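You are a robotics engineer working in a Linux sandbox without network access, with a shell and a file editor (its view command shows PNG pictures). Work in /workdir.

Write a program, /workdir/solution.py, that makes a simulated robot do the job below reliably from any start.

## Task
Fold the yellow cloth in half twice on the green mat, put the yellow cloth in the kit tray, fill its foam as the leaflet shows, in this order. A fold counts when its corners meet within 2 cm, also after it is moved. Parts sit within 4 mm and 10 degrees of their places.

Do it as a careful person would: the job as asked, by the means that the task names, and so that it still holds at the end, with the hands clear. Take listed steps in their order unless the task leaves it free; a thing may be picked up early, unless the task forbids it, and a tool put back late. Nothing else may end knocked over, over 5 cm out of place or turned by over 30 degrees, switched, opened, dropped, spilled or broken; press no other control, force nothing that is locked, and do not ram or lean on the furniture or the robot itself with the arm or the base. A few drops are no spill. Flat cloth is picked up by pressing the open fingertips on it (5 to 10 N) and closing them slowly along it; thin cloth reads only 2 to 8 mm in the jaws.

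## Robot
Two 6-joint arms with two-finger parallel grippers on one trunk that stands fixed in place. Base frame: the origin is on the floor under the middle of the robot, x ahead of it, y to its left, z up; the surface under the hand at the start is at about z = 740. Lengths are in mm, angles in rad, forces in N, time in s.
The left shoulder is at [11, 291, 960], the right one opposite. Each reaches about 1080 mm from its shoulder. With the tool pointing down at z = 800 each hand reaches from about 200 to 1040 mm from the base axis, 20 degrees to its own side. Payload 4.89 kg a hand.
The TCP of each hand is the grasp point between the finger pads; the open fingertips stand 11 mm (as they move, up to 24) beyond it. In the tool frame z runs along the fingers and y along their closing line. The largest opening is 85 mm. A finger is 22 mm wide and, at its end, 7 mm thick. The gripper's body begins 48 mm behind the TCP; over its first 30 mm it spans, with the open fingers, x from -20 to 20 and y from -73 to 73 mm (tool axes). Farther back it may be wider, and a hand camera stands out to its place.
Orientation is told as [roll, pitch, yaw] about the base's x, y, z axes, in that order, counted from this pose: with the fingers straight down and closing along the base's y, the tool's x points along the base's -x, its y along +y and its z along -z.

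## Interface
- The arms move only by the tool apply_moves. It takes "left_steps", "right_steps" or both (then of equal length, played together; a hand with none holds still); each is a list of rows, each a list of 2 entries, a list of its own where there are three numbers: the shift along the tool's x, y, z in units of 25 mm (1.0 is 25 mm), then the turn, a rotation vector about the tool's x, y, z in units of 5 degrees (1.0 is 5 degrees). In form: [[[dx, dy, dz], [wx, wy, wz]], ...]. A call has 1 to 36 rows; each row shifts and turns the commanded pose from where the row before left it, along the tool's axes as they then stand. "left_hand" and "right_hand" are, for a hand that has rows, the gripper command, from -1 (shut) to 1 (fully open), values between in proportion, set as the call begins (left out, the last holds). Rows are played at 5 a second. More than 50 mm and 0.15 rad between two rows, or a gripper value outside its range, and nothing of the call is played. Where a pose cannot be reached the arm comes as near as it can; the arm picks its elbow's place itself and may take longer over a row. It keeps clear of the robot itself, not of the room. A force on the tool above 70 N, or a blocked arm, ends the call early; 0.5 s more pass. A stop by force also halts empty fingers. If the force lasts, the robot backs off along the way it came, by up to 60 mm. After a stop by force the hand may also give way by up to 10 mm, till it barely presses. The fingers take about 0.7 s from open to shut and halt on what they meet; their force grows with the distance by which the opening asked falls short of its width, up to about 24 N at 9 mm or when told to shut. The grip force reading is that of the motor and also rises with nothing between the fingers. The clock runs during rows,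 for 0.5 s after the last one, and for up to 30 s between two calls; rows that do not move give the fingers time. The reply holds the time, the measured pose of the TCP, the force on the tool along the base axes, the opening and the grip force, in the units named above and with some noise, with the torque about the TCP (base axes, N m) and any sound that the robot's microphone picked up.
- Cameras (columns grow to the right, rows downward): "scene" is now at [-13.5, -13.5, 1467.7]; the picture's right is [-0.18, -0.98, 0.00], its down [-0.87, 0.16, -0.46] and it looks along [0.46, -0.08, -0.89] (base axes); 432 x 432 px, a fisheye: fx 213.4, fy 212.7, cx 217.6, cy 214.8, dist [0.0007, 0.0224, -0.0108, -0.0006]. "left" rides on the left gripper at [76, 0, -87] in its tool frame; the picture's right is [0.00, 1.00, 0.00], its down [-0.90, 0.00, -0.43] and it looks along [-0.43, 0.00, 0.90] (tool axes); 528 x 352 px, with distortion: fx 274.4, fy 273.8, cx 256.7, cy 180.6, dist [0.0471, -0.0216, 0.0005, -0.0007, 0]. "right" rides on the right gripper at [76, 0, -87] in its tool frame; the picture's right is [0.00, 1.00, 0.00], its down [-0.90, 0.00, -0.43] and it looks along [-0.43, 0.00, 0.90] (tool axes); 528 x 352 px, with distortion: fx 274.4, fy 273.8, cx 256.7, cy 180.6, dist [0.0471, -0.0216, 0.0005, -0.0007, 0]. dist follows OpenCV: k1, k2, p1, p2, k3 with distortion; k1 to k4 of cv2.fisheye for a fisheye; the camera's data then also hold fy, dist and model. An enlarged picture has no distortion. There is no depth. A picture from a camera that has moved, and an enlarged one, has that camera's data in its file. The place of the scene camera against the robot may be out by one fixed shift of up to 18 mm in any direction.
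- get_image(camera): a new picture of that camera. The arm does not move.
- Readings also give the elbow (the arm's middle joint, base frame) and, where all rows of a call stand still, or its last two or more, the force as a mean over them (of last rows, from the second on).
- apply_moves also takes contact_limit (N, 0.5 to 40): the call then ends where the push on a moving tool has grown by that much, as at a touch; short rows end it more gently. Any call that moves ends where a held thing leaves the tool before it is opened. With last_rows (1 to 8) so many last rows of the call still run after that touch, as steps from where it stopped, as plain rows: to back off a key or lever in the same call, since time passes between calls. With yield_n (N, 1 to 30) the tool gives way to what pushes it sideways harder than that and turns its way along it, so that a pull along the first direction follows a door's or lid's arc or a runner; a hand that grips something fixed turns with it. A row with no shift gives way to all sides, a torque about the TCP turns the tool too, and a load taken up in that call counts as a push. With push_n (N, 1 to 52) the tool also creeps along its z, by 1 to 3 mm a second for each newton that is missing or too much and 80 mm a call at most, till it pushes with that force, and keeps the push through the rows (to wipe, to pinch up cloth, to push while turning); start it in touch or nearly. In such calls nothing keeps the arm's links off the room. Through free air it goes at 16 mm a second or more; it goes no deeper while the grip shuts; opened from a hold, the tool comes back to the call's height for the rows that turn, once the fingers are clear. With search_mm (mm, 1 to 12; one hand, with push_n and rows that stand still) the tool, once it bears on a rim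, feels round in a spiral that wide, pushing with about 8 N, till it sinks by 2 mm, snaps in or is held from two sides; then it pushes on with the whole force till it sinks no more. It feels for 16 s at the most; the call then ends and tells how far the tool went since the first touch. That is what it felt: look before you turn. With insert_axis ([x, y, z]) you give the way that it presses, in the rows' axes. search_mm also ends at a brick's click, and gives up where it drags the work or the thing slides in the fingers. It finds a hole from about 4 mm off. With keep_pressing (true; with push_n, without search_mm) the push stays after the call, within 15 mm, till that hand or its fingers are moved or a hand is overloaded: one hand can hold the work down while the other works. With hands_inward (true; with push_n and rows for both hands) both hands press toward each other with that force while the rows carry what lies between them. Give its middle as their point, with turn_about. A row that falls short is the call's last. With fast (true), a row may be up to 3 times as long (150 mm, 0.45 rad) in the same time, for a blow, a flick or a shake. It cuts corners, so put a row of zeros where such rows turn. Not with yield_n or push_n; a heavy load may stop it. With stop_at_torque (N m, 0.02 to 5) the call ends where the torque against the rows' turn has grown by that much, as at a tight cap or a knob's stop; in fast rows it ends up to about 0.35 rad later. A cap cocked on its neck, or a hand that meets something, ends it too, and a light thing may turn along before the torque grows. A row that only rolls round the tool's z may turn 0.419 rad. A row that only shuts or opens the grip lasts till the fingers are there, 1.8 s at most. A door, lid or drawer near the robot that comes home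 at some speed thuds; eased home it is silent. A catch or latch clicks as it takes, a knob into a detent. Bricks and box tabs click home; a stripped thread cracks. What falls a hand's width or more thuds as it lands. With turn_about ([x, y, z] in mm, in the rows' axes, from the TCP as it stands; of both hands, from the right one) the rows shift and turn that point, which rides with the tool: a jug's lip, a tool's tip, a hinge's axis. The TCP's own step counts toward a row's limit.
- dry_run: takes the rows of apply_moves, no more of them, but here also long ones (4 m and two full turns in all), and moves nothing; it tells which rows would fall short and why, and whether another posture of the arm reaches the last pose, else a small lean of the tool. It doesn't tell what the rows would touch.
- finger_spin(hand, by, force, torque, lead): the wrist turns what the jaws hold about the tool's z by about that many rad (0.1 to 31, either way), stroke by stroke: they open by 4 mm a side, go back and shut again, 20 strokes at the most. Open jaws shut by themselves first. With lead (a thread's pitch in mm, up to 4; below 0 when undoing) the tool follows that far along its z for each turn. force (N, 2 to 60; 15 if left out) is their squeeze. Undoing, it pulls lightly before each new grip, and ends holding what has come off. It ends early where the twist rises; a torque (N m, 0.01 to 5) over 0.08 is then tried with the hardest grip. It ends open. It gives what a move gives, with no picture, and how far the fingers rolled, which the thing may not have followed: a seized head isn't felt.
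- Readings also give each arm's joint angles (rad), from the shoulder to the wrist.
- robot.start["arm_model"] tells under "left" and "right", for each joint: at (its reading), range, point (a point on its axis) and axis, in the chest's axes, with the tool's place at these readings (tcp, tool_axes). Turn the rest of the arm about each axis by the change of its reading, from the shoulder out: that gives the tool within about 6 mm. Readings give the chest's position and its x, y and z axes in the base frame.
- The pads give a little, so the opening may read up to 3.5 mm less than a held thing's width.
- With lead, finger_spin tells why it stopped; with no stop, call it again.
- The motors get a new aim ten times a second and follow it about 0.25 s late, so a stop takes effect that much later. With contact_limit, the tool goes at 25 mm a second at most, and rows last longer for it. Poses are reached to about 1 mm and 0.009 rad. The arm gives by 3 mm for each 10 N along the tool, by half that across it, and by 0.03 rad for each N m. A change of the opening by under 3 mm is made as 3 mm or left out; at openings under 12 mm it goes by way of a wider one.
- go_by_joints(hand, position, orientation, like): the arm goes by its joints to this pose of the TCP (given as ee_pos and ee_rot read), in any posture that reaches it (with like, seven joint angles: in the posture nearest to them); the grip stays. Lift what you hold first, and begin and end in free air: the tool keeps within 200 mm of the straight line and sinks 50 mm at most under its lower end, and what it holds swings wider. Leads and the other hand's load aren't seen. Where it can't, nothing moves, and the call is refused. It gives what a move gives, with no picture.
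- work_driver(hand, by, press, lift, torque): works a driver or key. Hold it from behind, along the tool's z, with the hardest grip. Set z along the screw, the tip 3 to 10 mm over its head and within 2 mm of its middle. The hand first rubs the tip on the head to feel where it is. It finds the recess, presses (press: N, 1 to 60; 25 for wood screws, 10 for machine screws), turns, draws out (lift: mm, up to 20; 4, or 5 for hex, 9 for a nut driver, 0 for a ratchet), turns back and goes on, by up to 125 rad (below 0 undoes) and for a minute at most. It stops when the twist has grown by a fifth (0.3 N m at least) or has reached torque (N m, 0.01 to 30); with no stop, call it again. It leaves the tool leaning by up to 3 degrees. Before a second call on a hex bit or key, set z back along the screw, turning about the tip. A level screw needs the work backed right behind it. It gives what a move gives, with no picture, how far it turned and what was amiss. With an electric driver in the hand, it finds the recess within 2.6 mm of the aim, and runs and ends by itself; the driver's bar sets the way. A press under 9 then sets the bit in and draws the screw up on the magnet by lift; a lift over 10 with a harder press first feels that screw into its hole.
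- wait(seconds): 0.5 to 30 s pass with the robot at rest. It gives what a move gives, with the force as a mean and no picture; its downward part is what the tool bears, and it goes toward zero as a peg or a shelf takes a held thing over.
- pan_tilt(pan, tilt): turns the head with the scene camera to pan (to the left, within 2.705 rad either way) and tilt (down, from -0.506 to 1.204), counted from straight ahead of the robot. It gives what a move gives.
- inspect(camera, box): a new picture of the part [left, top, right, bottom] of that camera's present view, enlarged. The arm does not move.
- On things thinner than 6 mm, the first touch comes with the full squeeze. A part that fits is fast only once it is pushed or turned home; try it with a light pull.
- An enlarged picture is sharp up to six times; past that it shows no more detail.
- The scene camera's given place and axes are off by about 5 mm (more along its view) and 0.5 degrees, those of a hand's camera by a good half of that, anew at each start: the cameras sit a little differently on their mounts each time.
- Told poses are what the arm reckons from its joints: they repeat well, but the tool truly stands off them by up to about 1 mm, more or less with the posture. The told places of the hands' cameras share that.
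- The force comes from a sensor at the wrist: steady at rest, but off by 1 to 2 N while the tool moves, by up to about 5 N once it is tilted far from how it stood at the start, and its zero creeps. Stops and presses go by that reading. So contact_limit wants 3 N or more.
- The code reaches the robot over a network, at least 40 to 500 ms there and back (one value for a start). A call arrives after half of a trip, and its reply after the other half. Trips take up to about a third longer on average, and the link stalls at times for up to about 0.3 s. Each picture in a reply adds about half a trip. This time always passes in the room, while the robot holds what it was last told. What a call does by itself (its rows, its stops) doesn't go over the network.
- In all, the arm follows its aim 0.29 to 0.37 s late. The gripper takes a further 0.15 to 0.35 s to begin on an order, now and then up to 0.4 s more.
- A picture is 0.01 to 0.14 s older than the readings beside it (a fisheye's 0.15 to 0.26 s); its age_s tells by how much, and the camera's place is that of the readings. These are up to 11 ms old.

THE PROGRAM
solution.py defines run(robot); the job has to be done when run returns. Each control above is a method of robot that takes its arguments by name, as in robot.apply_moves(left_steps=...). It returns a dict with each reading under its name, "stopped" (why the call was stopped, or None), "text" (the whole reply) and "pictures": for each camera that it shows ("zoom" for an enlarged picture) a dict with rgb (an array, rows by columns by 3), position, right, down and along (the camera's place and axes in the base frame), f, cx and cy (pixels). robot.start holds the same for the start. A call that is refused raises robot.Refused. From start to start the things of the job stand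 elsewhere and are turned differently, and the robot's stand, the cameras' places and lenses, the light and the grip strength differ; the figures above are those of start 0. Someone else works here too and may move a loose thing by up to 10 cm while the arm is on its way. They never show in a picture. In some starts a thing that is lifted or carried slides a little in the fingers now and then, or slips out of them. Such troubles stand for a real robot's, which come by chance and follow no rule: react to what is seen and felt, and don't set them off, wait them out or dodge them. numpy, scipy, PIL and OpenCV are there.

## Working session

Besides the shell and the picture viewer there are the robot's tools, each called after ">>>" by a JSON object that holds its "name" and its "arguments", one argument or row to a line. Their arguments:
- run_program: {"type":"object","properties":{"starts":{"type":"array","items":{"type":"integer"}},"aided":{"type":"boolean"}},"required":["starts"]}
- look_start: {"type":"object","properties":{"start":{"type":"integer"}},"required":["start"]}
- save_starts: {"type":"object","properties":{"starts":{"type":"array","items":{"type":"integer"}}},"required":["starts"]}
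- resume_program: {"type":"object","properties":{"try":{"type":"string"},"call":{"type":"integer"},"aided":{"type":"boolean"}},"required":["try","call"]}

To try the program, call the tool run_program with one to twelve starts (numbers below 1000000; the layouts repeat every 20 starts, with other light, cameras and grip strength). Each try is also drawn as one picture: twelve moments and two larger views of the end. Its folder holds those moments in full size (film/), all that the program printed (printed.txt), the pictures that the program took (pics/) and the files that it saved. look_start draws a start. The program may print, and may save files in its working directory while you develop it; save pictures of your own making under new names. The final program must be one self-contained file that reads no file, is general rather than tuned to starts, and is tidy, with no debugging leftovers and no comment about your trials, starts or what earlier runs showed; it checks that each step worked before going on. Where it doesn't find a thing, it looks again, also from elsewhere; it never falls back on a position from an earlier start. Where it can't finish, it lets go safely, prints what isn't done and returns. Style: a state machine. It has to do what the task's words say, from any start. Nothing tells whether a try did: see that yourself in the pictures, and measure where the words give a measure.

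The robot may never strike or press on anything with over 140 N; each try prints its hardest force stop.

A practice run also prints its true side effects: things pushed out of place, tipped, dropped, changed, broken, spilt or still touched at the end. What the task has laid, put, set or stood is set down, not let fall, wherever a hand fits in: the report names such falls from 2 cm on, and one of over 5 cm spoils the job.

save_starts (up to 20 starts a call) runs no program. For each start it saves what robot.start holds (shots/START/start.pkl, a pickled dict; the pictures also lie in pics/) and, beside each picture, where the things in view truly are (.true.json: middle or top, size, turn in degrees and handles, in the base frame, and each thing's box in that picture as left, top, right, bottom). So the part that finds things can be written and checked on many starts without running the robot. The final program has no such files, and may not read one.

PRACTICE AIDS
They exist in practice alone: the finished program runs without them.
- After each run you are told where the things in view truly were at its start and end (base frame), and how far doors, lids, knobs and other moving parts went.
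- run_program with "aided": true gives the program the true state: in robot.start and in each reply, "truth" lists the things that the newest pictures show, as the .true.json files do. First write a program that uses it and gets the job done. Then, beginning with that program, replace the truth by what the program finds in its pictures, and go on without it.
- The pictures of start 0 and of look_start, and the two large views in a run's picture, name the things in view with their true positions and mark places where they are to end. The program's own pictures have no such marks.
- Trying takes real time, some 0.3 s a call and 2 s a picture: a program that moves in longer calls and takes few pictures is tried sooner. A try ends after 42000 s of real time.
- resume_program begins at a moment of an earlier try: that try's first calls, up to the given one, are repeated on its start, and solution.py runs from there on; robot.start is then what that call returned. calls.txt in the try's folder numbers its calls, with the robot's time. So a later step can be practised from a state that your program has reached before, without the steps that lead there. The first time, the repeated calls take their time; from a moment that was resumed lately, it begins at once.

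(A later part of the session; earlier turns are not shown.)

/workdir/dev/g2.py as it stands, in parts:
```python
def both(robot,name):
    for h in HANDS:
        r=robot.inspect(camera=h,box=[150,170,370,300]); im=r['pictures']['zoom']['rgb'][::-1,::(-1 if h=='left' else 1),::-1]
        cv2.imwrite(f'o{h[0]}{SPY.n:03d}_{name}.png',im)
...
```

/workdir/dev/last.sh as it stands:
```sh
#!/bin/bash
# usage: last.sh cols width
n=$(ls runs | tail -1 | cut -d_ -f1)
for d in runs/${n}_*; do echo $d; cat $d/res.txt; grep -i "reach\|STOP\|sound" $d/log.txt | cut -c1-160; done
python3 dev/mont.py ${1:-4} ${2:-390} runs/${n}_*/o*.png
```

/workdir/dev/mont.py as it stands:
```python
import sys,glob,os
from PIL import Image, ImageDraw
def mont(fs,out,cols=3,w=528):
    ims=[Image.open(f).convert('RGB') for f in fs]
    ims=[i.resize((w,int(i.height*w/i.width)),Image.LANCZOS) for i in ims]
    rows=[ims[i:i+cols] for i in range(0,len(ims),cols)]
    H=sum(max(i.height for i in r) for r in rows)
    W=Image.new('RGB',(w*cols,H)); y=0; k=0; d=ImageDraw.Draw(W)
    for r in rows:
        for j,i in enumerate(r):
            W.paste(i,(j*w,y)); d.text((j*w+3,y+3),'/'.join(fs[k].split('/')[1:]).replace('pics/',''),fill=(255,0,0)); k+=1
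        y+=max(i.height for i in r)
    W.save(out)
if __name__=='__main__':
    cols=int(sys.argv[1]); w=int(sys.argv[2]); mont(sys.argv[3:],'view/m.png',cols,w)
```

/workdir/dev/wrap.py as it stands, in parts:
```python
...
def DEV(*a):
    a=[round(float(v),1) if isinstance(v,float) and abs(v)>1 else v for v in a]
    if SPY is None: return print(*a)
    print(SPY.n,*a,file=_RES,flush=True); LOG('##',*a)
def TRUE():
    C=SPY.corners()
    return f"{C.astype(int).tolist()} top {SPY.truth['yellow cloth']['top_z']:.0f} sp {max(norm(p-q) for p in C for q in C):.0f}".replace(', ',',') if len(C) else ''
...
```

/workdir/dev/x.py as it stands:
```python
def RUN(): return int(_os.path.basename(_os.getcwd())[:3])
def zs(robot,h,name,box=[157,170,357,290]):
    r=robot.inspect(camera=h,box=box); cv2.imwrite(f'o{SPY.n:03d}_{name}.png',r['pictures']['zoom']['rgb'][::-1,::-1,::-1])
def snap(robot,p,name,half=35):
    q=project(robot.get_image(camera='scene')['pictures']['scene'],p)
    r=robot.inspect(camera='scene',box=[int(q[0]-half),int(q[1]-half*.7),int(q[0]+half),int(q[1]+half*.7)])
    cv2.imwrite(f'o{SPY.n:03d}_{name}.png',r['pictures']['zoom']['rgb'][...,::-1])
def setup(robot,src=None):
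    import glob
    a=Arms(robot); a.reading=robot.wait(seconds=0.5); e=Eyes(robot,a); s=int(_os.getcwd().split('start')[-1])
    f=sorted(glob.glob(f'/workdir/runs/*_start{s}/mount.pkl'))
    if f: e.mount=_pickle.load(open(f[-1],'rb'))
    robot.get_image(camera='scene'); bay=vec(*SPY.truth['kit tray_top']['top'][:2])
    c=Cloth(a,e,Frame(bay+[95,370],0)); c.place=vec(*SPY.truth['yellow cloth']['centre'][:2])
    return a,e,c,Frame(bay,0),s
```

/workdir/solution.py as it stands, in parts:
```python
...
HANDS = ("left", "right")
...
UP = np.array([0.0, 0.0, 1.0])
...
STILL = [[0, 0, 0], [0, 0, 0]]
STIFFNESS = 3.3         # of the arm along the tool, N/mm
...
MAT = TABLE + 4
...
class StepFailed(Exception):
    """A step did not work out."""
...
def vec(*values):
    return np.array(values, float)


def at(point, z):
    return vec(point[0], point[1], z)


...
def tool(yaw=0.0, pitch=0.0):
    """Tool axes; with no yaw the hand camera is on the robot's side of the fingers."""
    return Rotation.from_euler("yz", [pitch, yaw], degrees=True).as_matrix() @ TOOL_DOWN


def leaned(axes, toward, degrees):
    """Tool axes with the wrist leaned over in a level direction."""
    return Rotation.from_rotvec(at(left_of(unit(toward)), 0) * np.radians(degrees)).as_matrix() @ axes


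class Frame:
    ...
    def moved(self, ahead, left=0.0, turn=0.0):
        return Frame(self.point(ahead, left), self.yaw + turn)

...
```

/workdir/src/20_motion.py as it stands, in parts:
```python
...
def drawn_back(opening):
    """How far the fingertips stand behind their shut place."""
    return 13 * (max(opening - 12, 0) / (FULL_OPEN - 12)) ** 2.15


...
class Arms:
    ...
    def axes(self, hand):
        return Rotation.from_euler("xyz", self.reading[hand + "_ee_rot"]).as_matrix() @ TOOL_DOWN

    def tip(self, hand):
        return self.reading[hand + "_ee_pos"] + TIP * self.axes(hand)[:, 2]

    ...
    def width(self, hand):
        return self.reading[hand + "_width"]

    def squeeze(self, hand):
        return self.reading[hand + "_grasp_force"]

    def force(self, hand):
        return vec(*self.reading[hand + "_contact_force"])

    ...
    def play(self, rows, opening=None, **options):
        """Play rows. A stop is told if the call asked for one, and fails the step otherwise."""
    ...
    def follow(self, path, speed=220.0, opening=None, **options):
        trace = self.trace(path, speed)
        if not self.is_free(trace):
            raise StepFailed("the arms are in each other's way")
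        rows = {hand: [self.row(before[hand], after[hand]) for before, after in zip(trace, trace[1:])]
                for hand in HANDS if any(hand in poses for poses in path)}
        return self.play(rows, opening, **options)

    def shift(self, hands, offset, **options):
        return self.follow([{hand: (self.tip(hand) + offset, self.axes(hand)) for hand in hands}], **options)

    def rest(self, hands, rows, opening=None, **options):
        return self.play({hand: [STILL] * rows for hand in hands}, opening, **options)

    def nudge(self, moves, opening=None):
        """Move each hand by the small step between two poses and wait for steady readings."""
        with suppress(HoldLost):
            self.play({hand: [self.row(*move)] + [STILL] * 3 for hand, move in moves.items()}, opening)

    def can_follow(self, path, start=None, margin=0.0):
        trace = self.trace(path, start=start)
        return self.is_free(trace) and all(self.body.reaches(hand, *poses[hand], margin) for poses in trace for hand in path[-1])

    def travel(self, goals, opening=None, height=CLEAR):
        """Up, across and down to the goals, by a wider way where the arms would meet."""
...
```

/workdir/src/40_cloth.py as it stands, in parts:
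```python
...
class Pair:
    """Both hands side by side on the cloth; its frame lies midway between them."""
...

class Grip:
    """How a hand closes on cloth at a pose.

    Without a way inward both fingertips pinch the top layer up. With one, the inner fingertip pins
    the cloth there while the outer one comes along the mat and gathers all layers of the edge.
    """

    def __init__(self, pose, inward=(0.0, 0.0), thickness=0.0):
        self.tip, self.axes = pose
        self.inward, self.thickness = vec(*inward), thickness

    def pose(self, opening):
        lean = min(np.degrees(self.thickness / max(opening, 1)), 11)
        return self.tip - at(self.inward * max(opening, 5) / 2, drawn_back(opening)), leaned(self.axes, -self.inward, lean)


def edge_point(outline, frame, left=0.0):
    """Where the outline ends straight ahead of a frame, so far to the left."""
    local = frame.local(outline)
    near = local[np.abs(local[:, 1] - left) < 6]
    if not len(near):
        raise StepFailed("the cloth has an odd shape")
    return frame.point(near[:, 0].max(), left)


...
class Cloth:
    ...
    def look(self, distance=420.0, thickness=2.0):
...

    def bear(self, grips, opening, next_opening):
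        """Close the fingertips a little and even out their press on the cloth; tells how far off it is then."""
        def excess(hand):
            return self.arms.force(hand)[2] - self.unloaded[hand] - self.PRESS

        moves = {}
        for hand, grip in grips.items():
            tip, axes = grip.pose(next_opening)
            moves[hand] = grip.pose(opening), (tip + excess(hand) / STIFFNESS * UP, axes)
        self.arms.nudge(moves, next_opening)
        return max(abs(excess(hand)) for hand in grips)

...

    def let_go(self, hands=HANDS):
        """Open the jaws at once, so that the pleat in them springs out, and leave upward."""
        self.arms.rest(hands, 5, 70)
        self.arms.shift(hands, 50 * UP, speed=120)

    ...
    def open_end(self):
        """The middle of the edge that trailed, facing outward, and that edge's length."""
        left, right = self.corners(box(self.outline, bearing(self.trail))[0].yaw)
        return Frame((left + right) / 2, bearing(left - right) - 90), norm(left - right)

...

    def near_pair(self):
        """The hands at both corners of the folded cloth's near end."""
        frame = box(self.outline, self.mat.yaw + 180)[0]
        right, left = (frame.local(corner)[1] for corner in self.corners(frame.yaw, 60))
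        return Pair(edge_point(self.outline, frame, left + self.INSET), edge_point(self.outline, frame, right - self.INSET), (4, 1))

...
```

View /workdir/view/m.png

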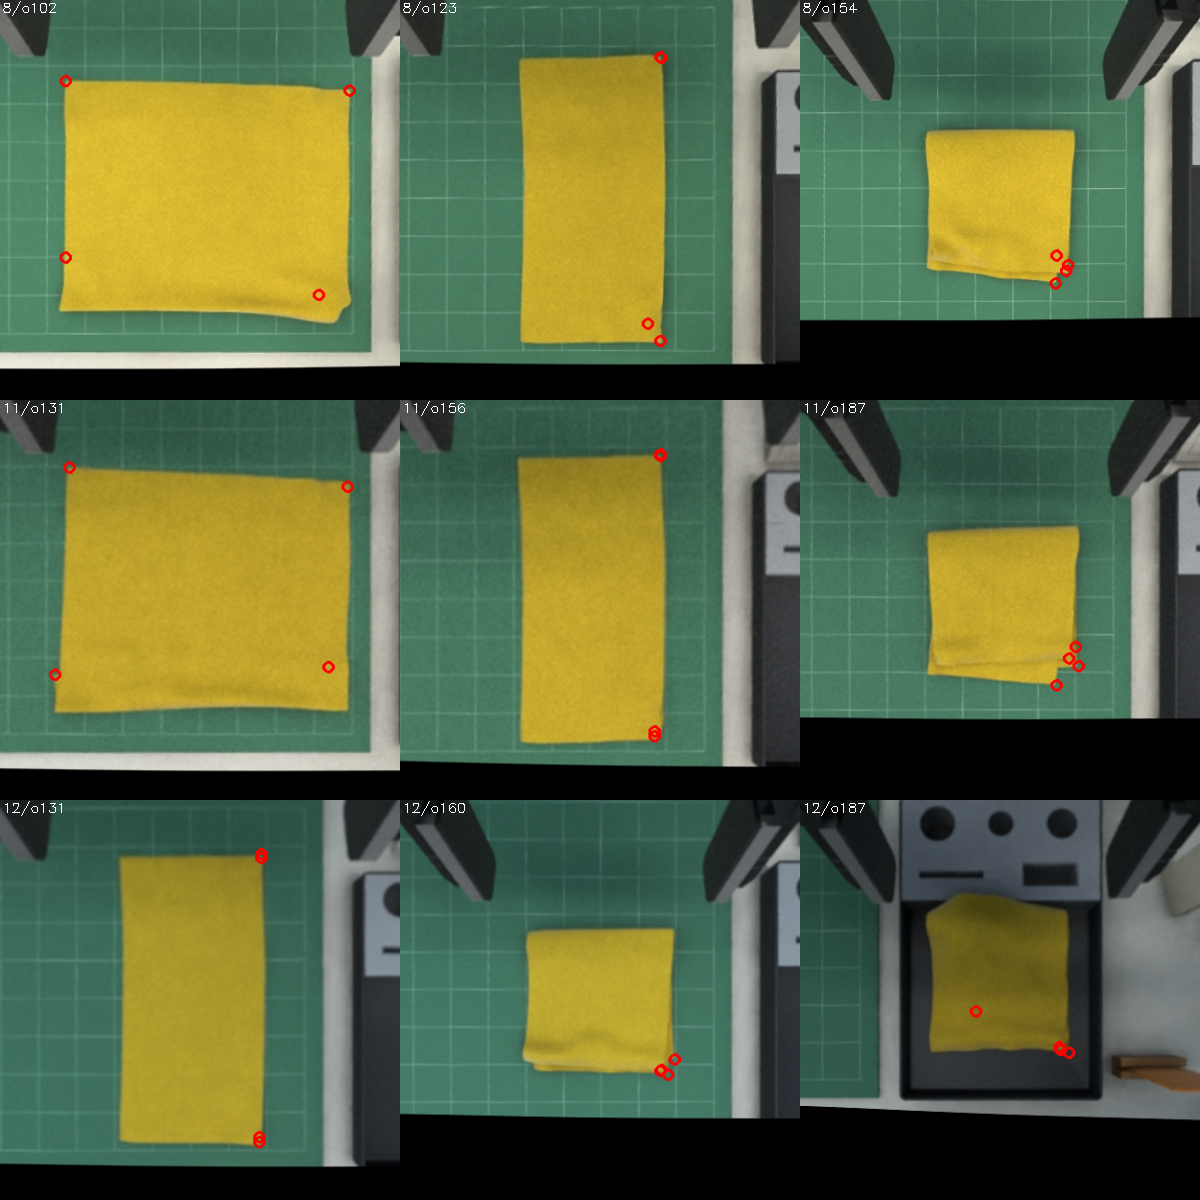

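```bash
cd /workdir && awk '/def fold_twice/,/^def run/' runs/050_start15/solution.py | head -80; echo ------; awk '/def fold_twice/,/def stow/' runs/054_start3/solution.py | head -60; cat runs/054_start3/res.txt | cut -c1-200; for s in 15 $(ls -d runs/050_* | sed 's/.*start//' | grep -v 15); do echo == $s; tail -7 runs/050_start$s/res.txt | cut -c1-170; done
```

```text
    def fold_twice(self):
        """Bare the lower layer in the middle of the open edge, then lift the strip there and at the fold opposite."""
        frame = box(self.outline, self.mat.yaw - 90)[0]
        middle = Frame(np.mean(self.corners(frame.yaw), 0), frame.yaw)
        hems, fold = edge_point(self.outline, middle), edge_point(self.outline, middle.moved(0, 0, 180))
        out = frame.ahead
        self.pinch({"right": (at(hems - 45 * out, MAT + 9), tool(frame.yaw + 90))}, (40, 44, 48))
        self.arms.shift(["right"], at(-7 * out, 0), speed=30)
        self.arms.shift(["right"], -6 * UP, speed=30)
        self.release(["right"], 14, vec(0, 0))
        pair = Pair(fold + 10 * out, hems + out, splay=(10, 3))
        self.pinch(pair.poses(pair.frame, 12), (41, 43, 46))
        self.arms.follow([pair.poses(pair.frame, 175, 15)], speed=120)
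        self.arms.rest(HANDS, 3)
        DEV("  hangs", [self.arms.width(h) for h in HANDS], TRUE())
        goal = Frame(pair.frame.origin, self.mat.yaw).moved(-40)
        self.arms.follow([pair.poses(goal.moved(ahead), height, 30) for ahead, height in
                          ((110, 175), (95, 140), (55, 105), (-25, 45), (-55, 21), (-65, 12))], speed=90)
        self.release(HANDS, 18, -45 * goal.ahead)
        self.place, self.trail = goal.origin, goal.ahead
        self.look(300, 8)

    def stow(self, bay):
        """Scoop the folded cloth up by its second fold and draw it over the foam into the tray."""
        frame, size = box(self.outline, bearing(-self.trail))
        ends = [edge_point(self.outline, frame, left) for left in (16 - size[1] / 2, size[1] / 2 - 9)]
        pair, opening = Pair(*ends, splay=8, yaws=(-90, -90)), 32
        self.approach({hand: (tip + opening / 2 * axes[:, 1] * np.sign(axes[2, 1]), axes)
                       for hand, (tip, axes) in pair.poses(pair.frame.moved(-10), 6.5, 38).items()}, opening)
        SHOT("before")
        self.arms.shift(HANDS, at(13 * pair.frame.ahead, 0), speed=25)
        SHOT("in")
        self.arms.rest(HANDS, 5, 0)
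        SHOT("shut")
        DEV("  shut", [self.arms.width(h) for h in HANDS], TRUE())
        self.check_hold()
        lift = pair.poses(pair.frame.moved(30), 50, 30)
        pair.frame = pair.frame.moved(80)
        self.arms.follow([lift, *pair.carried(bay.moved(150), (195,), (20, 30))], speed=120)
        self.arms.rest(HANDS, 3)
        DEV("  hangs", [self.arms.width(h) for h in HANDS], TRUE())
        self.arms.follow([pair.poses(bay.moved(ahead), height, 30) for ahead, height in
                          ((145, 165), (110, 145), (65, 105), (0, 50), (-35, 22), (-50, 7), (-63, 6))], speed=70)
        DEV("  laid", [self.arms.force(h) for h in HANDS], TRUE())
        self.arms.shift(HANDS, 3 * UP, speed=5, opening=14)
        self.arms.shift(HANDS, at(-25 * bay.ahead, 50), speed=60)
        self.place, self.trail = bay.origin, bay.ahead
        self.look(300, 8)

def run(robot):
------
    def fold_twice(self):
        """A pinch takes the top layer only, so that is first slid toward the fold till the lower hem lies bare."""
        middle = self.open_end()[0]
        hems, fold = edge_point(self.outline, middle), edge_point(self.outline, middle.moved(0, 0, 180))
        out = middle.ahead
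        pair = Pair(fold + 42 * out, hems - 7 * out, splay=(11, 8))
        self.press({"left": pair.poses(pair.frame, 6)["left"]}, 44)
        SHOT("pressed")
        for _ in range(3):
            self.bear(["left"], at(-4 * out, 0))
        DEV("  slid", TRUE())
        self.pinch({"right": pair.poses(pair.frame, 4)["right"]}, (41, 44))
        SHOT("F")
        self.arms.nudge({"left": 15 * UP, "right": -6 * UP})
        pair = Pair(fold + 6 * out, hems - 7 * out, splay=(3, 8))
        self.pinch({"left": pair.poses(pair.frame, 4)["left"]}, (39, 42, 45))
        SHOT("M"); DEV("  held", TRUE())
        self.lay_folded(pair, Frame(pair.frame.origin, self.mat.yaw).moved(-50), 11)
        self.look(300, 8)

    def stow(self, bay):
5 look 44774 [304. 152.] 0.0 [[557,6,745],[558,11,747],[849,9,749],[856,5,750]] top 757 sp 299
18   slid [[558,6,745],[562,15,747],[846,14,748],[856,5,752]] top 757 sp 298
30   pinch {'right': (1.7, 38.3)}
44   pinch {'left': (9.1, 5.8)}
47   held [[564,8,746],[578,16,747],[838,11,748],[847,3,753]] top 766 sp 283
== 15
145   hangs [2.1, 2.1] [[699,-41,786],[698,-31,800],[738,-34,800],[741,-27,792]] top 935 sp 45
151 look 20706 [152. 152.] 3.8 [[731,-34,745],[690,-26,751],[730,-32,747],[732,-26,749]] top 778 sp 42
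151 STOW
155   shut [2.1, 3.1] [[731,-34,745],[690,-26,751],[730,-32,747],[732,-25,749]] top 776 sp 42
157   hangs [2.1, 2.7] [[795,-353,797],[789,-340,810],[808,-338,807],[816,-330,804]] top 949 sp 32
158   laid [array([1.8, 0.5, 8. ]), array([0.4, 2.4, 2.4])] [[705,-357,745],[695,-353,745],[702,-353,747],[707,-342,750]] top 770 sp 17
163 look 20847 [151. 153.] 0.4814658463001251 [[705,-355,745],[695,-352,745],[703,-352,747],[707,-341,751]] top 775 sp 17
== 10
148   pinch 50 {'left': 2.4, 'right': 2.4}
150   gap 281 -1.0 [[828,223,1037],[840,-63,1025],[841,-108,852],[824,176,805]] top 1065 sp 379
156 look 74661 [268. 308.] -7.8 [[557,221,745],[571,-59,751],[751,-114,744],[800,176,745]] top 761 sp 387
162   pinch 50 {'left': 2.9, 'right': 2.4}
164   gap 277 1.0 [[540,207,801],[555,-65,834],[537,-81,1040],[536,214,1036]] top 1066 sp 374
170 look 79390 [275. 303.] 2.2 [[567,207,745],[596,-72,745],[823,-81,745],[807,214,745]] top 759 sp 385
170 FAILED the cloth does not lie open
== 11
98   pinch 50 {'left': 2.4, 'right': 2.4}
100   gap 277 1.0 [[526,254,799],[548,-23,827],[534,-29,1038],[541,268,1035]] top 1065 sp 371
106 look 77253 [274. 307.] 1.7 [[569,253,745],[599,-38,745],[810,-31,745],[811,264,745]] top 764 sp 372
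112   pinch 50 {'left': 0.0, 'right': 9.2}
117   pinch 56 {'left': 0.0}
122   pinch 62 {'left': 0.0}
122 FAILED the fingers did not catch the cloth
== 12
147   hangs [3.2, 2.7] [[677,-41,784],[650,-23,790],[649,-33,787],[678,-40,797]] top 934 sp 33
153 look 22445 [157. 152.] 1.2 [[698,-40,753],[688,-20,745],[682,-31,746],[687,-38,752]] top 766 sp 24
153 STOW
157   shut [2.0, 1.5] [[701,-39,749],[687,-20,745],[683,-31,745],[689,-38,750]] top 766 sp 24
159   hangs [2.0, 1.5] [[702,-115,771],[695,-131,781],[716,-221,783],[731,-252,808]] top 944 sp 145
160   laid [array([1.9, 0.6, 5.5]), array([-1.9,  0.6,  3. ])] [[676,-117,765],[662,-132,745],[643,-235,758],[642,-259,745]] top 788 sp 147
165 look 23869 [170. 189.] -2.2 [[675,-116,763],[661,-132,745],[643,-233,758],[643,-258,745]] top 788 sp 147
== 13
144   hangs [2.3, 1.7] [[690,-49,832],[735,83,745],[673,17,748],[692,7,766]] top 939 sp 164
150 look 26175 [182. 202.] -5.6 [[679,-56,751],[753,83,745],[737,24,745],[734,0,762]] top 783 sp 158
150 STOW
154   shut [2.0, 1.7] [[683,-55,752],[754,84,745],[737,24,745],[734,-1,762]] top 787 sp 156
156   hangs [2.0, 1.7] [[810,-248,843],[762,-79,846],[745,-40,745],[812,-268,789]] top 953 sp 242
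157   laid [array([10.5,  1.2, 43.6]), array([11. ,  0.7, 48. ])] [[672,-243,771],[666,-85,773],[691,-43,745],[691,-273,790]] top 792 sp 234
159 FAILED stopped in row 6 (right hand): the held thing left the tool; the commanded pose is now the measured one
== 14
192   hangs [4.8, 2.4] [[625,-42,797],[678,-43,803],[678,-41,787],[639,-37,786]] top 935 sp 54
198 look 22025 [153. 151.] -0.9710235595703125 [[678,-31,745],[674,-42,752],[684,-44,746],[687,-41,745]] top 770 sp 15
198 STOW
202   shut [2.0, 2.4] [[678,-31,745],[674,-42,753],[685,-44,746],[687,-41,745]] top 774 sp 15
204   hangs [2.0, 2.4] [[716,-345,802],[739,-364,823],[732,-371,809],[710,-361,804]] top 947 sp 36
205   laid [array([1.1, 0.8, 5.3]), array([2.1, 0.2, 2.4])] [[645,-361,745],[637,-363,762],[646,-370,756],[634,-362,746]] top 771 sp 19
207 FAILED the arms are in each other's way
== 8
64   gap 214 -1.0 [[831,192,1039],[803,-5,1053],[818,-31,858],[845,175,819]] top 1079 sp 298
70 look 55858 [266. 251.] 0.0 [[551,193,745],[526,14,754],[763,-49,746],[782,190,745]] top 785 sp 322
76   pinch 50 {'left': 2.8, 'right': 4.0}
78   gap 221 1.0 [[527,175,804],[472,-52,827],[532,-51,1051],[536,193,1035]] top 1076 sp 335
84 look 69990 [283. 270.] 4.1 [[568,174,745],[589,-77,750],[814,-52,755],[805,184,745]] top 774 sp 339
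90   pinch 50 {'left': 2.5, 'right': 8.1}
91 FAILED stopped in row 11 (right hand): the held thing left the tool; the commanded pose is now the measured one
== 9
76   hangs [2.4, 2.9] [[815,-50,789],[530,-52,799],[516,-52,790],[812,-50,793]] top 931 sp 299
82 look 44075 [302. 154.] 0.20103700459003448 [[816,-36,745],[525,-33,754],[517,-36,758],[813,-39,746]] top 760 sp 299
82 FOLD2
88   pinch 40 {'right': 0.0}
93   pinch 44 {'right': 0.0}
98   pinch 48 {'right': 0.0}
98 FAILED the fingers did not catch the cloth
```

```bash
cd /workdir && cp src/40_cloth.py dev/cloth_v7.txt
python3 - <<'E'
import re
s=open('src/40_cloth.py').read()
a=s.index('class Grip:'); b=s.index('def edge_point')
s=s[:a]+s[b:]
a=s.index('    def bear('); b=s.index('    def let_go')
s=s[:a]+'''    def bear(self, hands, opening, next_opening):
        """Close the fingertips a little and even out their press on the cloth; tells how far off it is then."""
        def excess(hand):
            return self.arms.force(hand)[2] - self.unloaded[hand] - self.PRESS

        growth = drawn_back(opening) - drawn_back(next_opening)
        self.arms.nudge({hand: (growth + excess(hand) / STIFFNESS) * UP for hand in hands}, next_opening)
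        return max(abs(excess(hand)) for hand in hands)

    def press(self, poses, opening, height=MAT + 110):
        """Set the open fingertips on the cloth."""
        self.arms.travel({hand: (tip + 30 * UP, axes) for hand, (tip, axes) in poses.items()}, opening, height)
        self.arms.rest(poses, 2)
        self.unloaded.update({hand: self.arms.force(hand)[2] for hand in poses})
        self.arms.follow([{hand: (tip - drawn_back(opening) * UP, axes) for hand, (tip, axes) in poses.items()}], speed=100)
        if not any(self.bear(poses, opening, opening) < 1 for _ in range(14)):
            raise StepFailed("the fingertips do not rest on the cloth")
        DEV("  pressed", {h: round(self.arms.tip(h)[2] - MAT + drawn_back(opening), 1) for h in poses})

    def close(self, hands, opening):
        """Close the pressed fingertips step by step; tells which hands caught nothing."""
        openings = [*np.linspace(opening, 14, round((opening - 14) / 9) + 1), 0]
        for before, after in zip(openings, openings[1:]):
            self.bear(hands, before, after)
        for _ in range(5):
            if min(map(self.arms.squeeze, hands)) < 15:
                self.arms.rest(hands, 2)
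        DEV("  take", {h: (self.arms.width(h), self.arms.squeeze(h)) for h in hands}, TRUE())
        return [hand for hand in hands if self.arms.width(hand) < self.HELD]

    def pinch(self, poses, openings, height=MAT + 110):
        """Pinch up the top layer; a hand that misses tries the next opening."""
        for opening in openings:
            self.press(poses, opening, height)
            poses = {hand: poses[hand] for hand in self.close(poses, opening)}
            if not poses:
                return
        raise StepFailed("the fingers did not catch the cloth")

'''+s[b:]
a=s.index('    def near_pair'); s=s[:a]
open('src/40_cloth.py','w').write(s)
s=open('src/20_motion.py').read()
a=s.index('    def nudge'); b=s.index('    def can_follow')
s=s[:a]+'''    def nudge(self, offsets, opening=None):
        """Shift each hand a little and wait for steady readings."""
        rows = {hand: [[(self.axes(hand).T @ offset / 25).tolist(), [0, 0, 0]]] + [STILL] * 3 for hand, offset in offsets.items()}
        with suppress(HoldLost):
            self.play(rows, opening)

'''+s[b:]
open('src/20_motion.py','w').write(s)
E
cat > dev/r1.py <<'E'
def run(robot):
    a,e,c,bay,s=setup(robot); R=['right']
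    def S(n,h='right'): zs(robot,h,n,[117,130,397,310])
    c.trail=vec(0,-1); c.look(thickness=3)
    middle=c.open_end()[0]; out=middle.ahead
    hems,fold=edge_point(c.outline,middle),edge_point(c.outline,middle.moved(0,0,180))
    ax=tool(middle.yaw+180)
    def P(inset,z=4): return {'right':(at(hems-inset*out,MAT+z),ax)}
    a.travel(a.PARK)
    c.press(P(20),56); a.nudge({'right':at(-16*out,0)}); a.nudge({'right':at(-16*out,0)}); DEV('slid',a.force('right'),TRUE()); S('slid')
    c.press(P(10,3),39,MAT+40); S('bare'); DEV(TRUE())
    c.close(R,39); S('inner')
    a.rest(R,4,39); S('tent')
    c.press(P(52,5),56,MAT+40); S('again'); a.nudge({'right':at(16*out,0)}); a.nudge({'right':at(16*out,0)}); DEV('back',a.force('right'),TRUE()); S('back')
    a.shift(R,50*UP); c.look(thickness=3)
    fold=edge_point(c.outline,middle.moved(0,0,180))
    pair=Pair(fold+14*out,hems-13*out,splay=(4,1))
    c.press(pair.poses(pair.frame,5),36); S('both'); S('both','left')
    c.close(HANDS,36); S('shut'); S('shut','left')
    a.follow([pair.poses(pair.frame,175,10)],speed=120); a.rest(HANDS,3); DEV('hangs',[a.width(h) for h in HANDS],TRUE()); S('hang'); S('hang','left')
    goal=pair.frame.moved(-50)
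    a.follow([pair.poses(goal.moved(ahead), height, 30) for ahead, height in ((135,150),(135, 140), (95, 127), (55, 108), (20, 80), (-10, 45), (-30, 22), (-45, 12), (-70, 11))], speed=90)
    DEV('laid',TRUE())
E
cat src/*.py dev/x.py dev/r1.py dev/wrap.py > solution.py; python3 -c "import solution"
```

```text
(no output)
```

>>> {"name": "resume_program", "arguments": {
  "try": "080_start9",
  "call": 75,
  "aided": true
}}

```text
start 9: the program ran to its end; ended at 292 s after 72 calls; force stops 0; side effects: microfibre is still touched; picture: runs/081_start9/film.png
truly, at the start (base frame, mm): yellow cloth middle [674.0, 271.0, 758.0], its own corners [[657.0, 314.0, 748.0], [591.0, 285.0, 745.0], [753.0, 163.0, 745.0], [802.0, 311.0, 745.0]], 33% lying open; green mat top [675.0, 180.0, 744.0], turned 90.0 degrees; kit tray top [580.0, -190.0, 744.0], turned -90.0 degrees; blue spray bottle middle [605.0, -358.0, 789.0], turned -51.0 degrees; red primer bottle middle [350.0, -285.0, 774.0], turned 3.0 degrees; green wax tube middle [674.0, -349.0, 780.0], turned 54.0 degrees; pocket squeegee middle [509.0, -345.0, 789.0], turned -90.0 degrees; felt block middle [663.0, -451.0, 770.0], turned -61.0 degrees; cleaning kit leaflet middle [897.0, -355.0, 873.0], turned -91.0 degrees; kit tray middle [630.0, -190.0, 755.0], turned -90.0 degrees
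truly, at the end (base frame, mm): yellow cloth middle [606.0, 99.0, 758.0], its own corners [[684.0, 136.0, 746.0], [636.0, 78.0, 751.0], [665.0, 4.0, 745.0], [648.0, -5.0, 745.0]], 29% lying open; green mat top [675.0, 180.0, 744.0], turned 90.0 degrees; kit tray top [580.0, -190.0, 744.0], turned -90.0 degrees; red primer bottle middle [350.0, -285.0, 774.0], turned 3.0 degrees; kit tray middle [630.0, -190.0, 755.0], turned -90.0 degrees
```

```bash
cd /workdir && dev/last.sh 4 390
```

```text
runs/081_start9
5 look 43897 [303. 152.] -0.3992767333984375 [[803,6,745],[506,6,752],[502,10,752],[797,4,746]] top 754 sp 301
12   pressed {'right': 3.0}
14 slid [-0.2 -1.5  3.7] [[803,6,746],[509,8,755],[517,13,751],[784,14,748]] top 761 sp 294
21   pressed {'right': 1.9}
22 [[803,6,746],[509,8,755],[517,13,752],[784,13,748]] top 761 sp 294
31   take {'right': (2.9, 4.8)} [[785,-6,746],[523,1,755],[527,6,751],[766,3,747]] top 769 sp 262
42   pressed {'right': 2.5}
45 back [-0.4  2.6  3.4] [[785,-6,745],[521,-1,752],[511,2,753],[779,-8,745]] top 769 sp 274
50 look 42093 [294. 155.] -1.7 [[785,-6,745],[521,-1,752],[511,2,753],[779,-8,745]] top 769 sp 274
60   pressed {'left': 2.2, 'right': 3.2}
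65   take {'left': (6.5, 23.5), 'right': (11.3, 27.6)} [[785,-5,745],[520,2,752],[522,0,753],[768,-12,745]] top 769 sp 265
69 hangs [1.9, 11.3] [[684,124,745],[611,78,752],[641,4,784],[646,6,801]] top 932 sp 136
72 laid [[684,136,746],[636,78,751],[665,4,745],[648,-5,745]] top 785 sp 146
```

View /workdir/view/m.png

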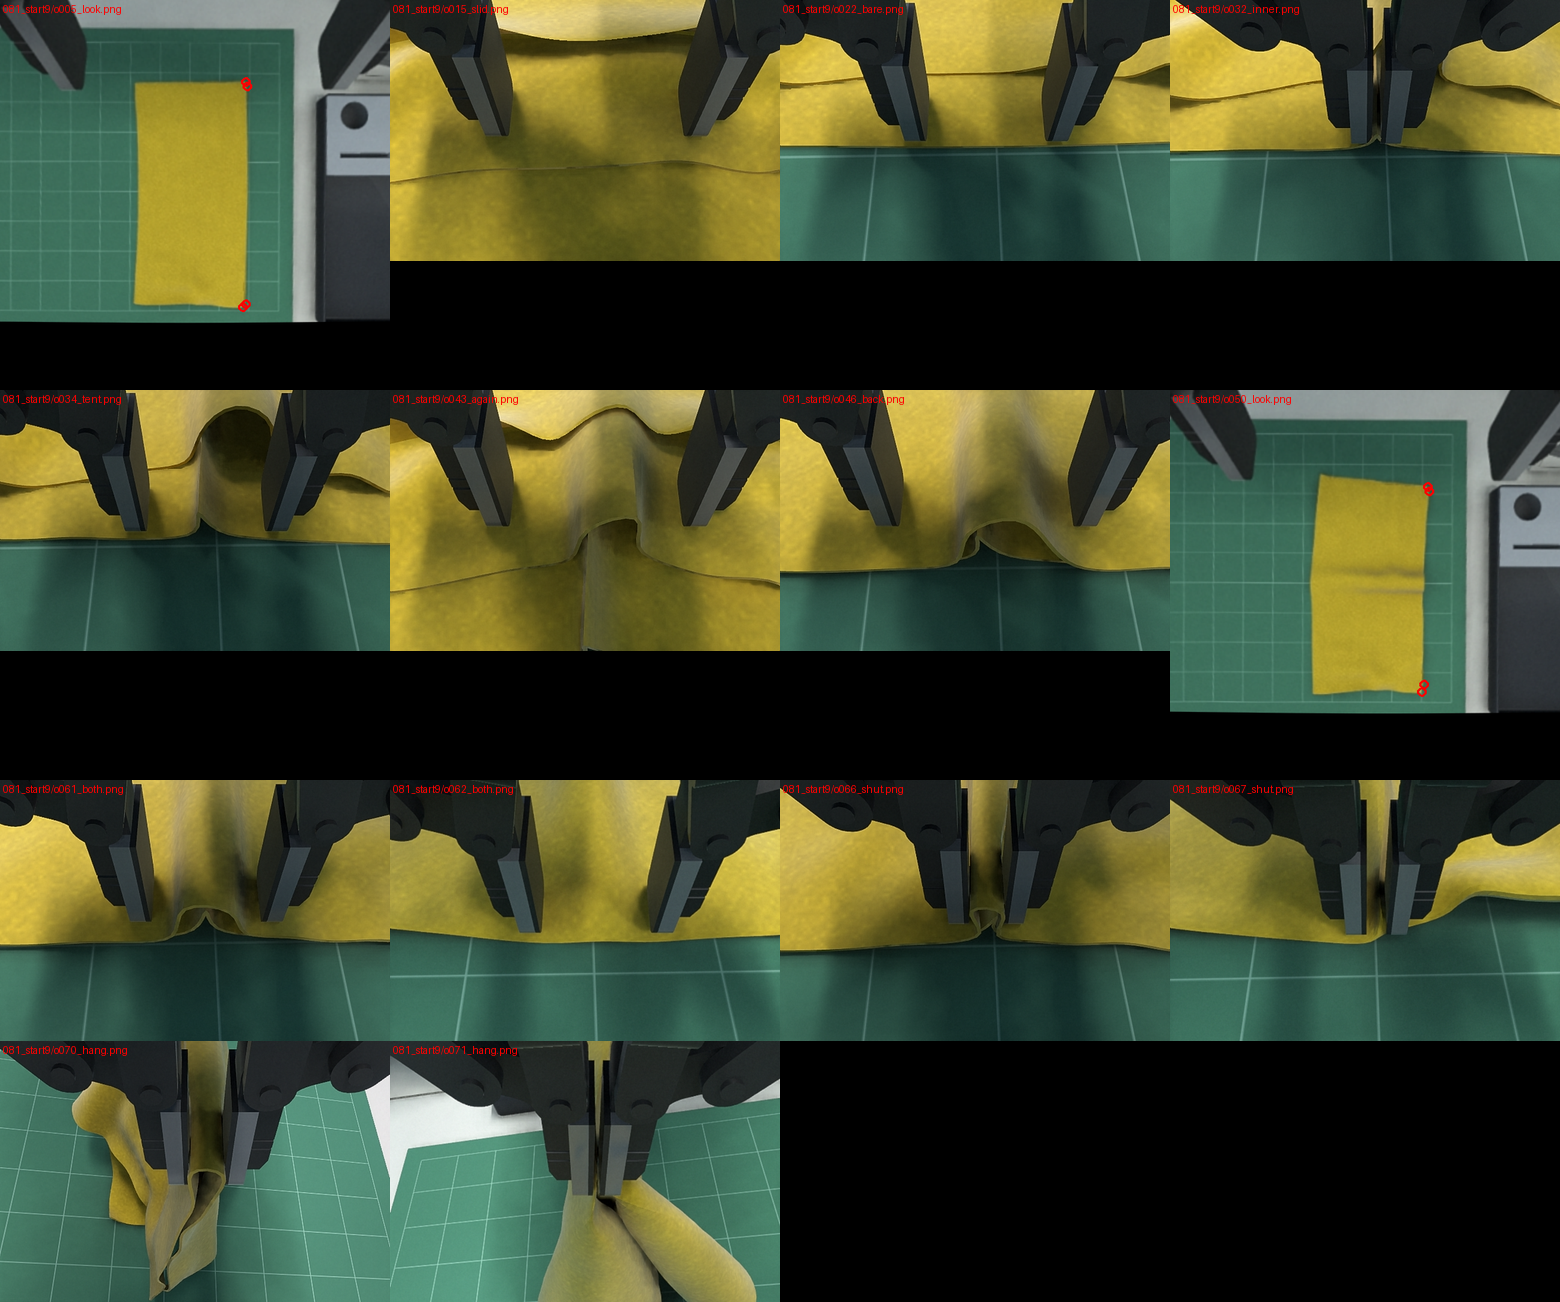

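```bash
cd /workdir && grep -E "^[0-9]+ t=" runs/081_start9/log.txt | awk '{print $1,$2,$3}' | sed -n '1p;10p;30p;50p;72p'; nproc; uptime
cat > dev/r1.py <<'E'
def run(robot):
    a,e,c,bay,s=setup(robot); R=['right']; L=['left']
    def S(n,h='right'): zs(robot,h,n,[117,130,397,310])
    c.trail=vec(0,-1); c.look(thickness=3)
    middle=c.open_end()[0]; out=middle.ahead
    hems,fold=edge_point(c.outline,middle),edge_point(c.outline,middle.moved(0,0,180))
    ax=tool(middle.yaw+180)
    def P(inset,z=4,lean=0): return {'right':(at(hems-inset*out,MAT+z),leaned(ax,out,lean))}
    a.travel(a.PARK)
    c.press(P(14),39); a.nudge({'right':at(-30*out,0)}); c.close(R,39); a.rest(R,4,39); S('top')
    c.press(P(11,3),39,MAT+40); S('bare'); DEV(TRUE())
    c.close(R,39); a.rest(R,4,39); S('tent')
    c.press(P(44,5),39,MAT+40); a.nudge({'right':at(30*out,0)}); DEV('back',a.force('right'),TRUE()); S('back')
    c.close(R,39); S('both')
    a.follow([P(22,50,14)],speed=60); DEV('up',TRUE())
    def Q(z,inset=40): return {'left':(at(fold+inset*out,MAT+z),leaned(tool(middle.yaw),-out,4))}
    a.travel(Q(45),45); S('ridge','left'); a.follow([Q(8)],speed=40); S('down','left')
    a.rest(L,4,20); S('half','left'); a.rest(L,8,0); S('shut','left')
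    pair=Pair(a.tip('left')[:2],a.tip('right')[:2]+6*out,splay=(8,6))
    a.follow([pair.poses(pair.frame,50,0),pair.poses(pair.frame,175,10)],speed=100); a.rest(HANDS,3); DEV('hangs',[a.width(h) for h in HANDS],TRUE()); S('hang'); S('hang','left')
    goal=pair.frame.moved(-50)
    a.follow([pair.poses(goal.moved(ahead), height, 30) for ahead, height in ((135,150),(135, 140), (95, 127), (55, 108), (20, 80), (-10, 45), (-30, 22), (-45, 12), (-70, 11))], speed=90)
    DEV('laid',TRUE())
E
cat src/*.py dev/x.py dev/r1.py dev/wrap.py > solution.py
```

```text
1 t=170.9 r=1
10 t=185.8 r=17
30 t=222.3 r=164
50 t=252.2 r=247
72 t=291.8 r=413
2
 13:15:57 up  8:23,  0 users,  load average: 0.00, 0.00, 0.00
```

>>> {"name": "resume_program", "arguments": {
  "try": "080_start9",
  "call": 75,
  "aided": true
}}

```text
start 9: the program ran to its end; ended at 287 s after 62 calls; force stops 0; side effects: microfibre is still touched; picture: runs/082_start9/film.png
truly, at the start (base frame, mm): yellow cloth middle [674.0, 271.0, 758.0], its own corners [[657.0, 314.0, 748.0], [591.0, 285.0, 745.0], [753.0, 163.0, 745.0], [802.0, 311.0, 745.0]], 33% lying open; green mat top [675.0, 180.0, 744.0], turned 90.0 degrees; kit tray top [580.0, -190.0, 744.0], turned -90.0 degrees; blue spray bottle middle [605.0, -358.0, 789.0], turned -51.0 degrees; red primer bottle middle [350.0, -285.0, 774.0], turned 3.0 degrees; green wax tube middle [674.0, -349.0, 780.0], turned 54.0 degrees; pocket squeegee middle [509.0, -345.0, 789.0], turned -90.0 degrees; felt block middle [663.0, -451.0, 770.0], turned -61.0 degrees; cleaning kit leaflet middle [897.0, -355.0, 873.0], turned -91.0 degrees; kit tray middle [630.0, -190.0, 755.0], turned -90.0 degrees
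truly, at the end (base frame, mm): yellow cloth middle [573.0, 75.0, 757.0], its own corners [[661.0, 42.0, 750.0], [656.0, 44.0, 745.0], [619.0, 1.0, 747.0], [647.0, 18.0, 745.0]], 21% lying open; green mat top [675.0, 180.0, 744.0], turned 90.0 degrees; kit tray top [580.0, -190.0, 744.0], turned -90.0 degrees; red primer bottle middle [350.0, -285.0, 774.0], turned 3.0 degrees; kit tray middle [630.0, -190.0, 755.0], turned -90.0 degrees
```

```bash
cd /workdir && rm runs/082*/o*look.png; dev/last.sh 4 350
```

```text
runs/082_start9
5 look 43925 [303. 152.] -0.39788818359375 [[803,6,745],[506,6,752],[502,10,752],[797,4,746]] top 754 sp 301
11   pressed {'right': 2.7}
16   take {'right': (2.4, 28.7)} [[803,6,747],[508,7,754],[534,0,747],[772,4,747]] top 760 sp 295
25   pressed {'right': 1.7}
26 [[803,6,747],[508,8,754],[521,5,748],[778,5,747]] top 761 sp 295
30   take {'right': (2.4, 28.8)} [[784,-6,747],[522,0,754],[530,-1,750],[762,-5,747]] top 766 sp 262
41   pressed {'right': 2.7}
42 back [-0.5  2.9  4. ] [[784,-7,746],[520,-1,751],[521,-4,754],[770,-10,745]] top 763 sp 264
47   take {'right': (4.1, 28.9)} [[784,-7,747],[524,-1,754],[535,-17,747],[757,-22,745]] top 773 sp 260
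49 up [[764,-11,745],[548,-8,751],[562,-22,745],[737,-21,745]] top 818 sp 216
59 hangs [3.1, 3.6] [[673,43,791],[644,45,793],[650,17,805],[660,26,807]] top 959 sp 37
62 laid [[661,42,750],[656,44,745],[619,1,747],[647,18,745]] top 791 sp 59
```

View /workdir/view/m.png

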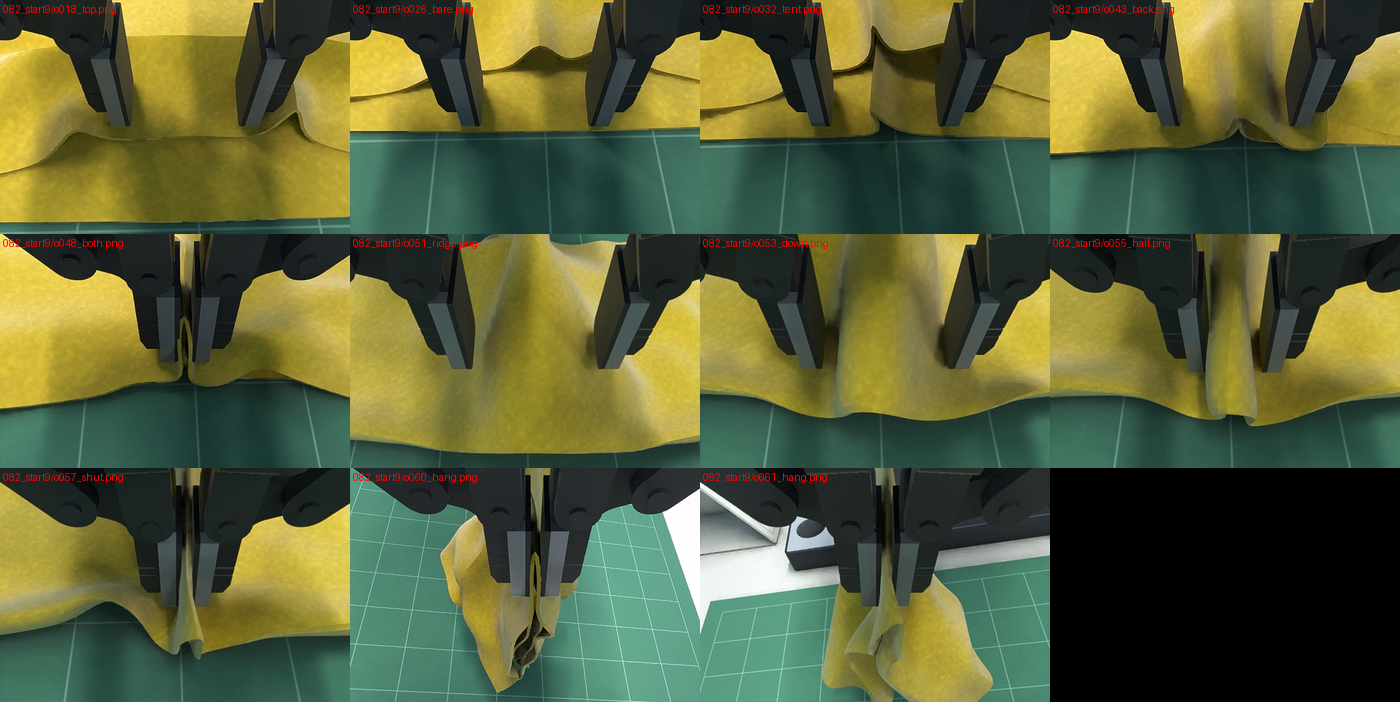

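```bash
cd /workdir && grep -E "^[0-9]+ t=" runs/082_start9/log.txt | awk '{print $1,$2,$3}' | sed -n '1p;10p;30p;50p;62p'
cat > dev/r1.py <<'E'
def run(robot):
    a,e,c,bay,s=setup(robot); R=['right']; L=['left']
    def S(n,h='right'): zs(robot,h,n,[117,130,397,310])
    c.trail=vec(0,-1); c.look(thickness=3)
    middle=c.open_end()[0]; out=middle.ahead
    hems,fold=edge_point(c.outline,middle),edge_point(c.outline,middle.moved(0,0,180))
    ax=tool(middle.yaw+180)
    def P(inset,z=4,lean=0): return {'right':(at(hems-inset*out,MAT+z),leaned(ax,out,lean))}
    a.travel(a.PARK)
    c.press(P(14),50); a.nudge({'right':at(-28*out,0)})
    pair=Pair(fold+11*out,hems-11*out,splay=(5,0))
    a.shift(R,20*UP); a.follow([P(11,30)])
    c.press(pair.poses(pair.frame,3),39); S('bare'); DEV(TRUE())
    c.close(HANDS,39); S('nose','left'); a.rest(R,4,39); S('tent')
    a.follow([{'left':(a.tip('left')+3*UP,leaned(a.axes('left'),-out,9))}])
    c.press(P(42,5),50,MAT+30); a.nudge({'right':at(28*out,0)}); DEV('back',a.force('right'),TRUE()); S('back')
    a.nudge({'right':6*UP}); a.rest(R,4,14); S('hover'); a.nudge({'right':-3*UP}); c.close(R,14); S('both'); S('nose','left')
    pair=Pair(a.tip('left')[:2],a.tip('right')[:2],splay=(5,0))
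    a.follow([pair.poses(pair.frame,20,0),pair.poses(pair.frame,175,10)],speed=100); a.rest(HANDS,3); DEV('hangs',[a.width(h) for h in HANDS],a.tip('right'),TRUE()); S('hang'); S('hang','left')
    goal=pair.frame.moved(-50)
    a.follow([pair.poses(goal.moved(ahead), height, 30) for ahead, height in ((135,150),(135, 140), (95, 127), (55, 108), (20, 80), (-10, 45), (-30, 22), (-45, 12), (-70, 11))], speed=90)
    DEV('laid',TRUE())
E
cat src/*.py dev/x.py dev/r1.py dev/wrap.py > solution.py
```

```text
1 t=170.9 r=1
10 t=185.6 r=18
30 t=224.0 r=146
50 t=260.6 r=303
62 t=286.4 r=496
```

>>> {"name": "resume_program", "arguments": {
  "try": "080_start9",
  "call": 75,
  "aided": true
}}

```text
start 9: the program ran to its end; ended at 289 s after 65 calls; force stops 0; side effects: microfibre is still touched; picture: runs/083_start9/film.png
truly, at the start (base frame, mm): yellow cloth middle [674.0, 271.0, 758.0], its own corners [[657.0, 314.0, 748.0], [591.0, 285.0, 745.0], [753.0, 163.0, 745.0], [802.0, 311.0, 745.0]], 33% lying open; green mat top [675.0, 180.0, 744.0], turned 90.0 degrees; kit tray top [580.0, -190.0, 744.0], turned -90.0 degrees; blue spray bottle middle [605.0, -358.0, 789.0], turned -51.0 degrees; red primer bottle middle [350.0, -285.0, 774.0], turned 3.0 degrees; green wax tube middle [674.0, -349.0, 780.0], turned 54.0 degrees; pocket squeegee middle [509.0, -345.0, 789.0], turned -90.0 degrees; felt block middle [663.0, -451.0, 770.0], turned -61.0 degrees; cleaning kit leaflet middle [897.0, -355.0, 873.0], turned -91.0 degrees; kit tray middle [630.0, -190.0, 755.0], turned -90.0 degrees
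truly, at the end (base frame, mm): yellow cloth middle [600.0, 40.0, 756.0], its own corners [[647.0, -41.0, 756.0], [643.0, -25.0, 745.0], [618.0, -64.0, 746.0], [607.0, -34.0, 747.0]], 26% lying open; green mat top [675.0, 180.0, 744.0], turned 90.0 degrees; kit tray top [580.0, -190.0, 744.0], turned -90.0 degrees; red primer bottle middle [350.0, -285.0, 774.0], turned 3.0 degrees; kit tray middle [630.0, -190.0, 755.0], turned -90.0 degrees
```

```bash
cd /workdir && rm runs/083*/o*look.png; dev/last.sh 5 300;  grep -E "^[0-9]+ t=" runs/083_start9/log.txt | tail -1 | cut -c1-30
```

```text
runs/083_start9
5 look 43925 [303. 152.] -0.39788818359375 [[803,6,745],[506,6,752],[502,10,752],[797,4,746]] top 754 sp 301
12   pressed {'right': 2.8}
21   pressed {'left': 2.3, 'right': 1.6}
22 [[803,6,746],[512,9,756],[509,12,755],[789,8,747]] top 761 sp 294
31   take {'left': (0.0, 0.9), 'right': (3.1, 3.8)} [[785,-3,745],[519,1,751],[514,6,750],[774,-1,747]] top 770 sp 271
46   pressed {'right': 2.5}
47 back [0.3 2.1 3.8] [[785,-3,746],[518,-1,749],[514,-7,753],[771,0,747]] top 775 sp 271
58   take {'right': (3.6, 5.9)} [[785,-3,745],[522,0,753],[538,-25,745],[773,-2,747]] top 779 sp 263
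62 hangs [0.0, 3.6] [651.7  16.7 917.8] [[706,-12,797],[683,-22,798],[657,-62,830],[687,-37,850]] top 949 sp 77
65 laid [[647,-41,756],[644,-25,745],[618,-64,746],[608,-34,747]] top 784 sp 47
65 t=288.4 r=463   {left_steps
```

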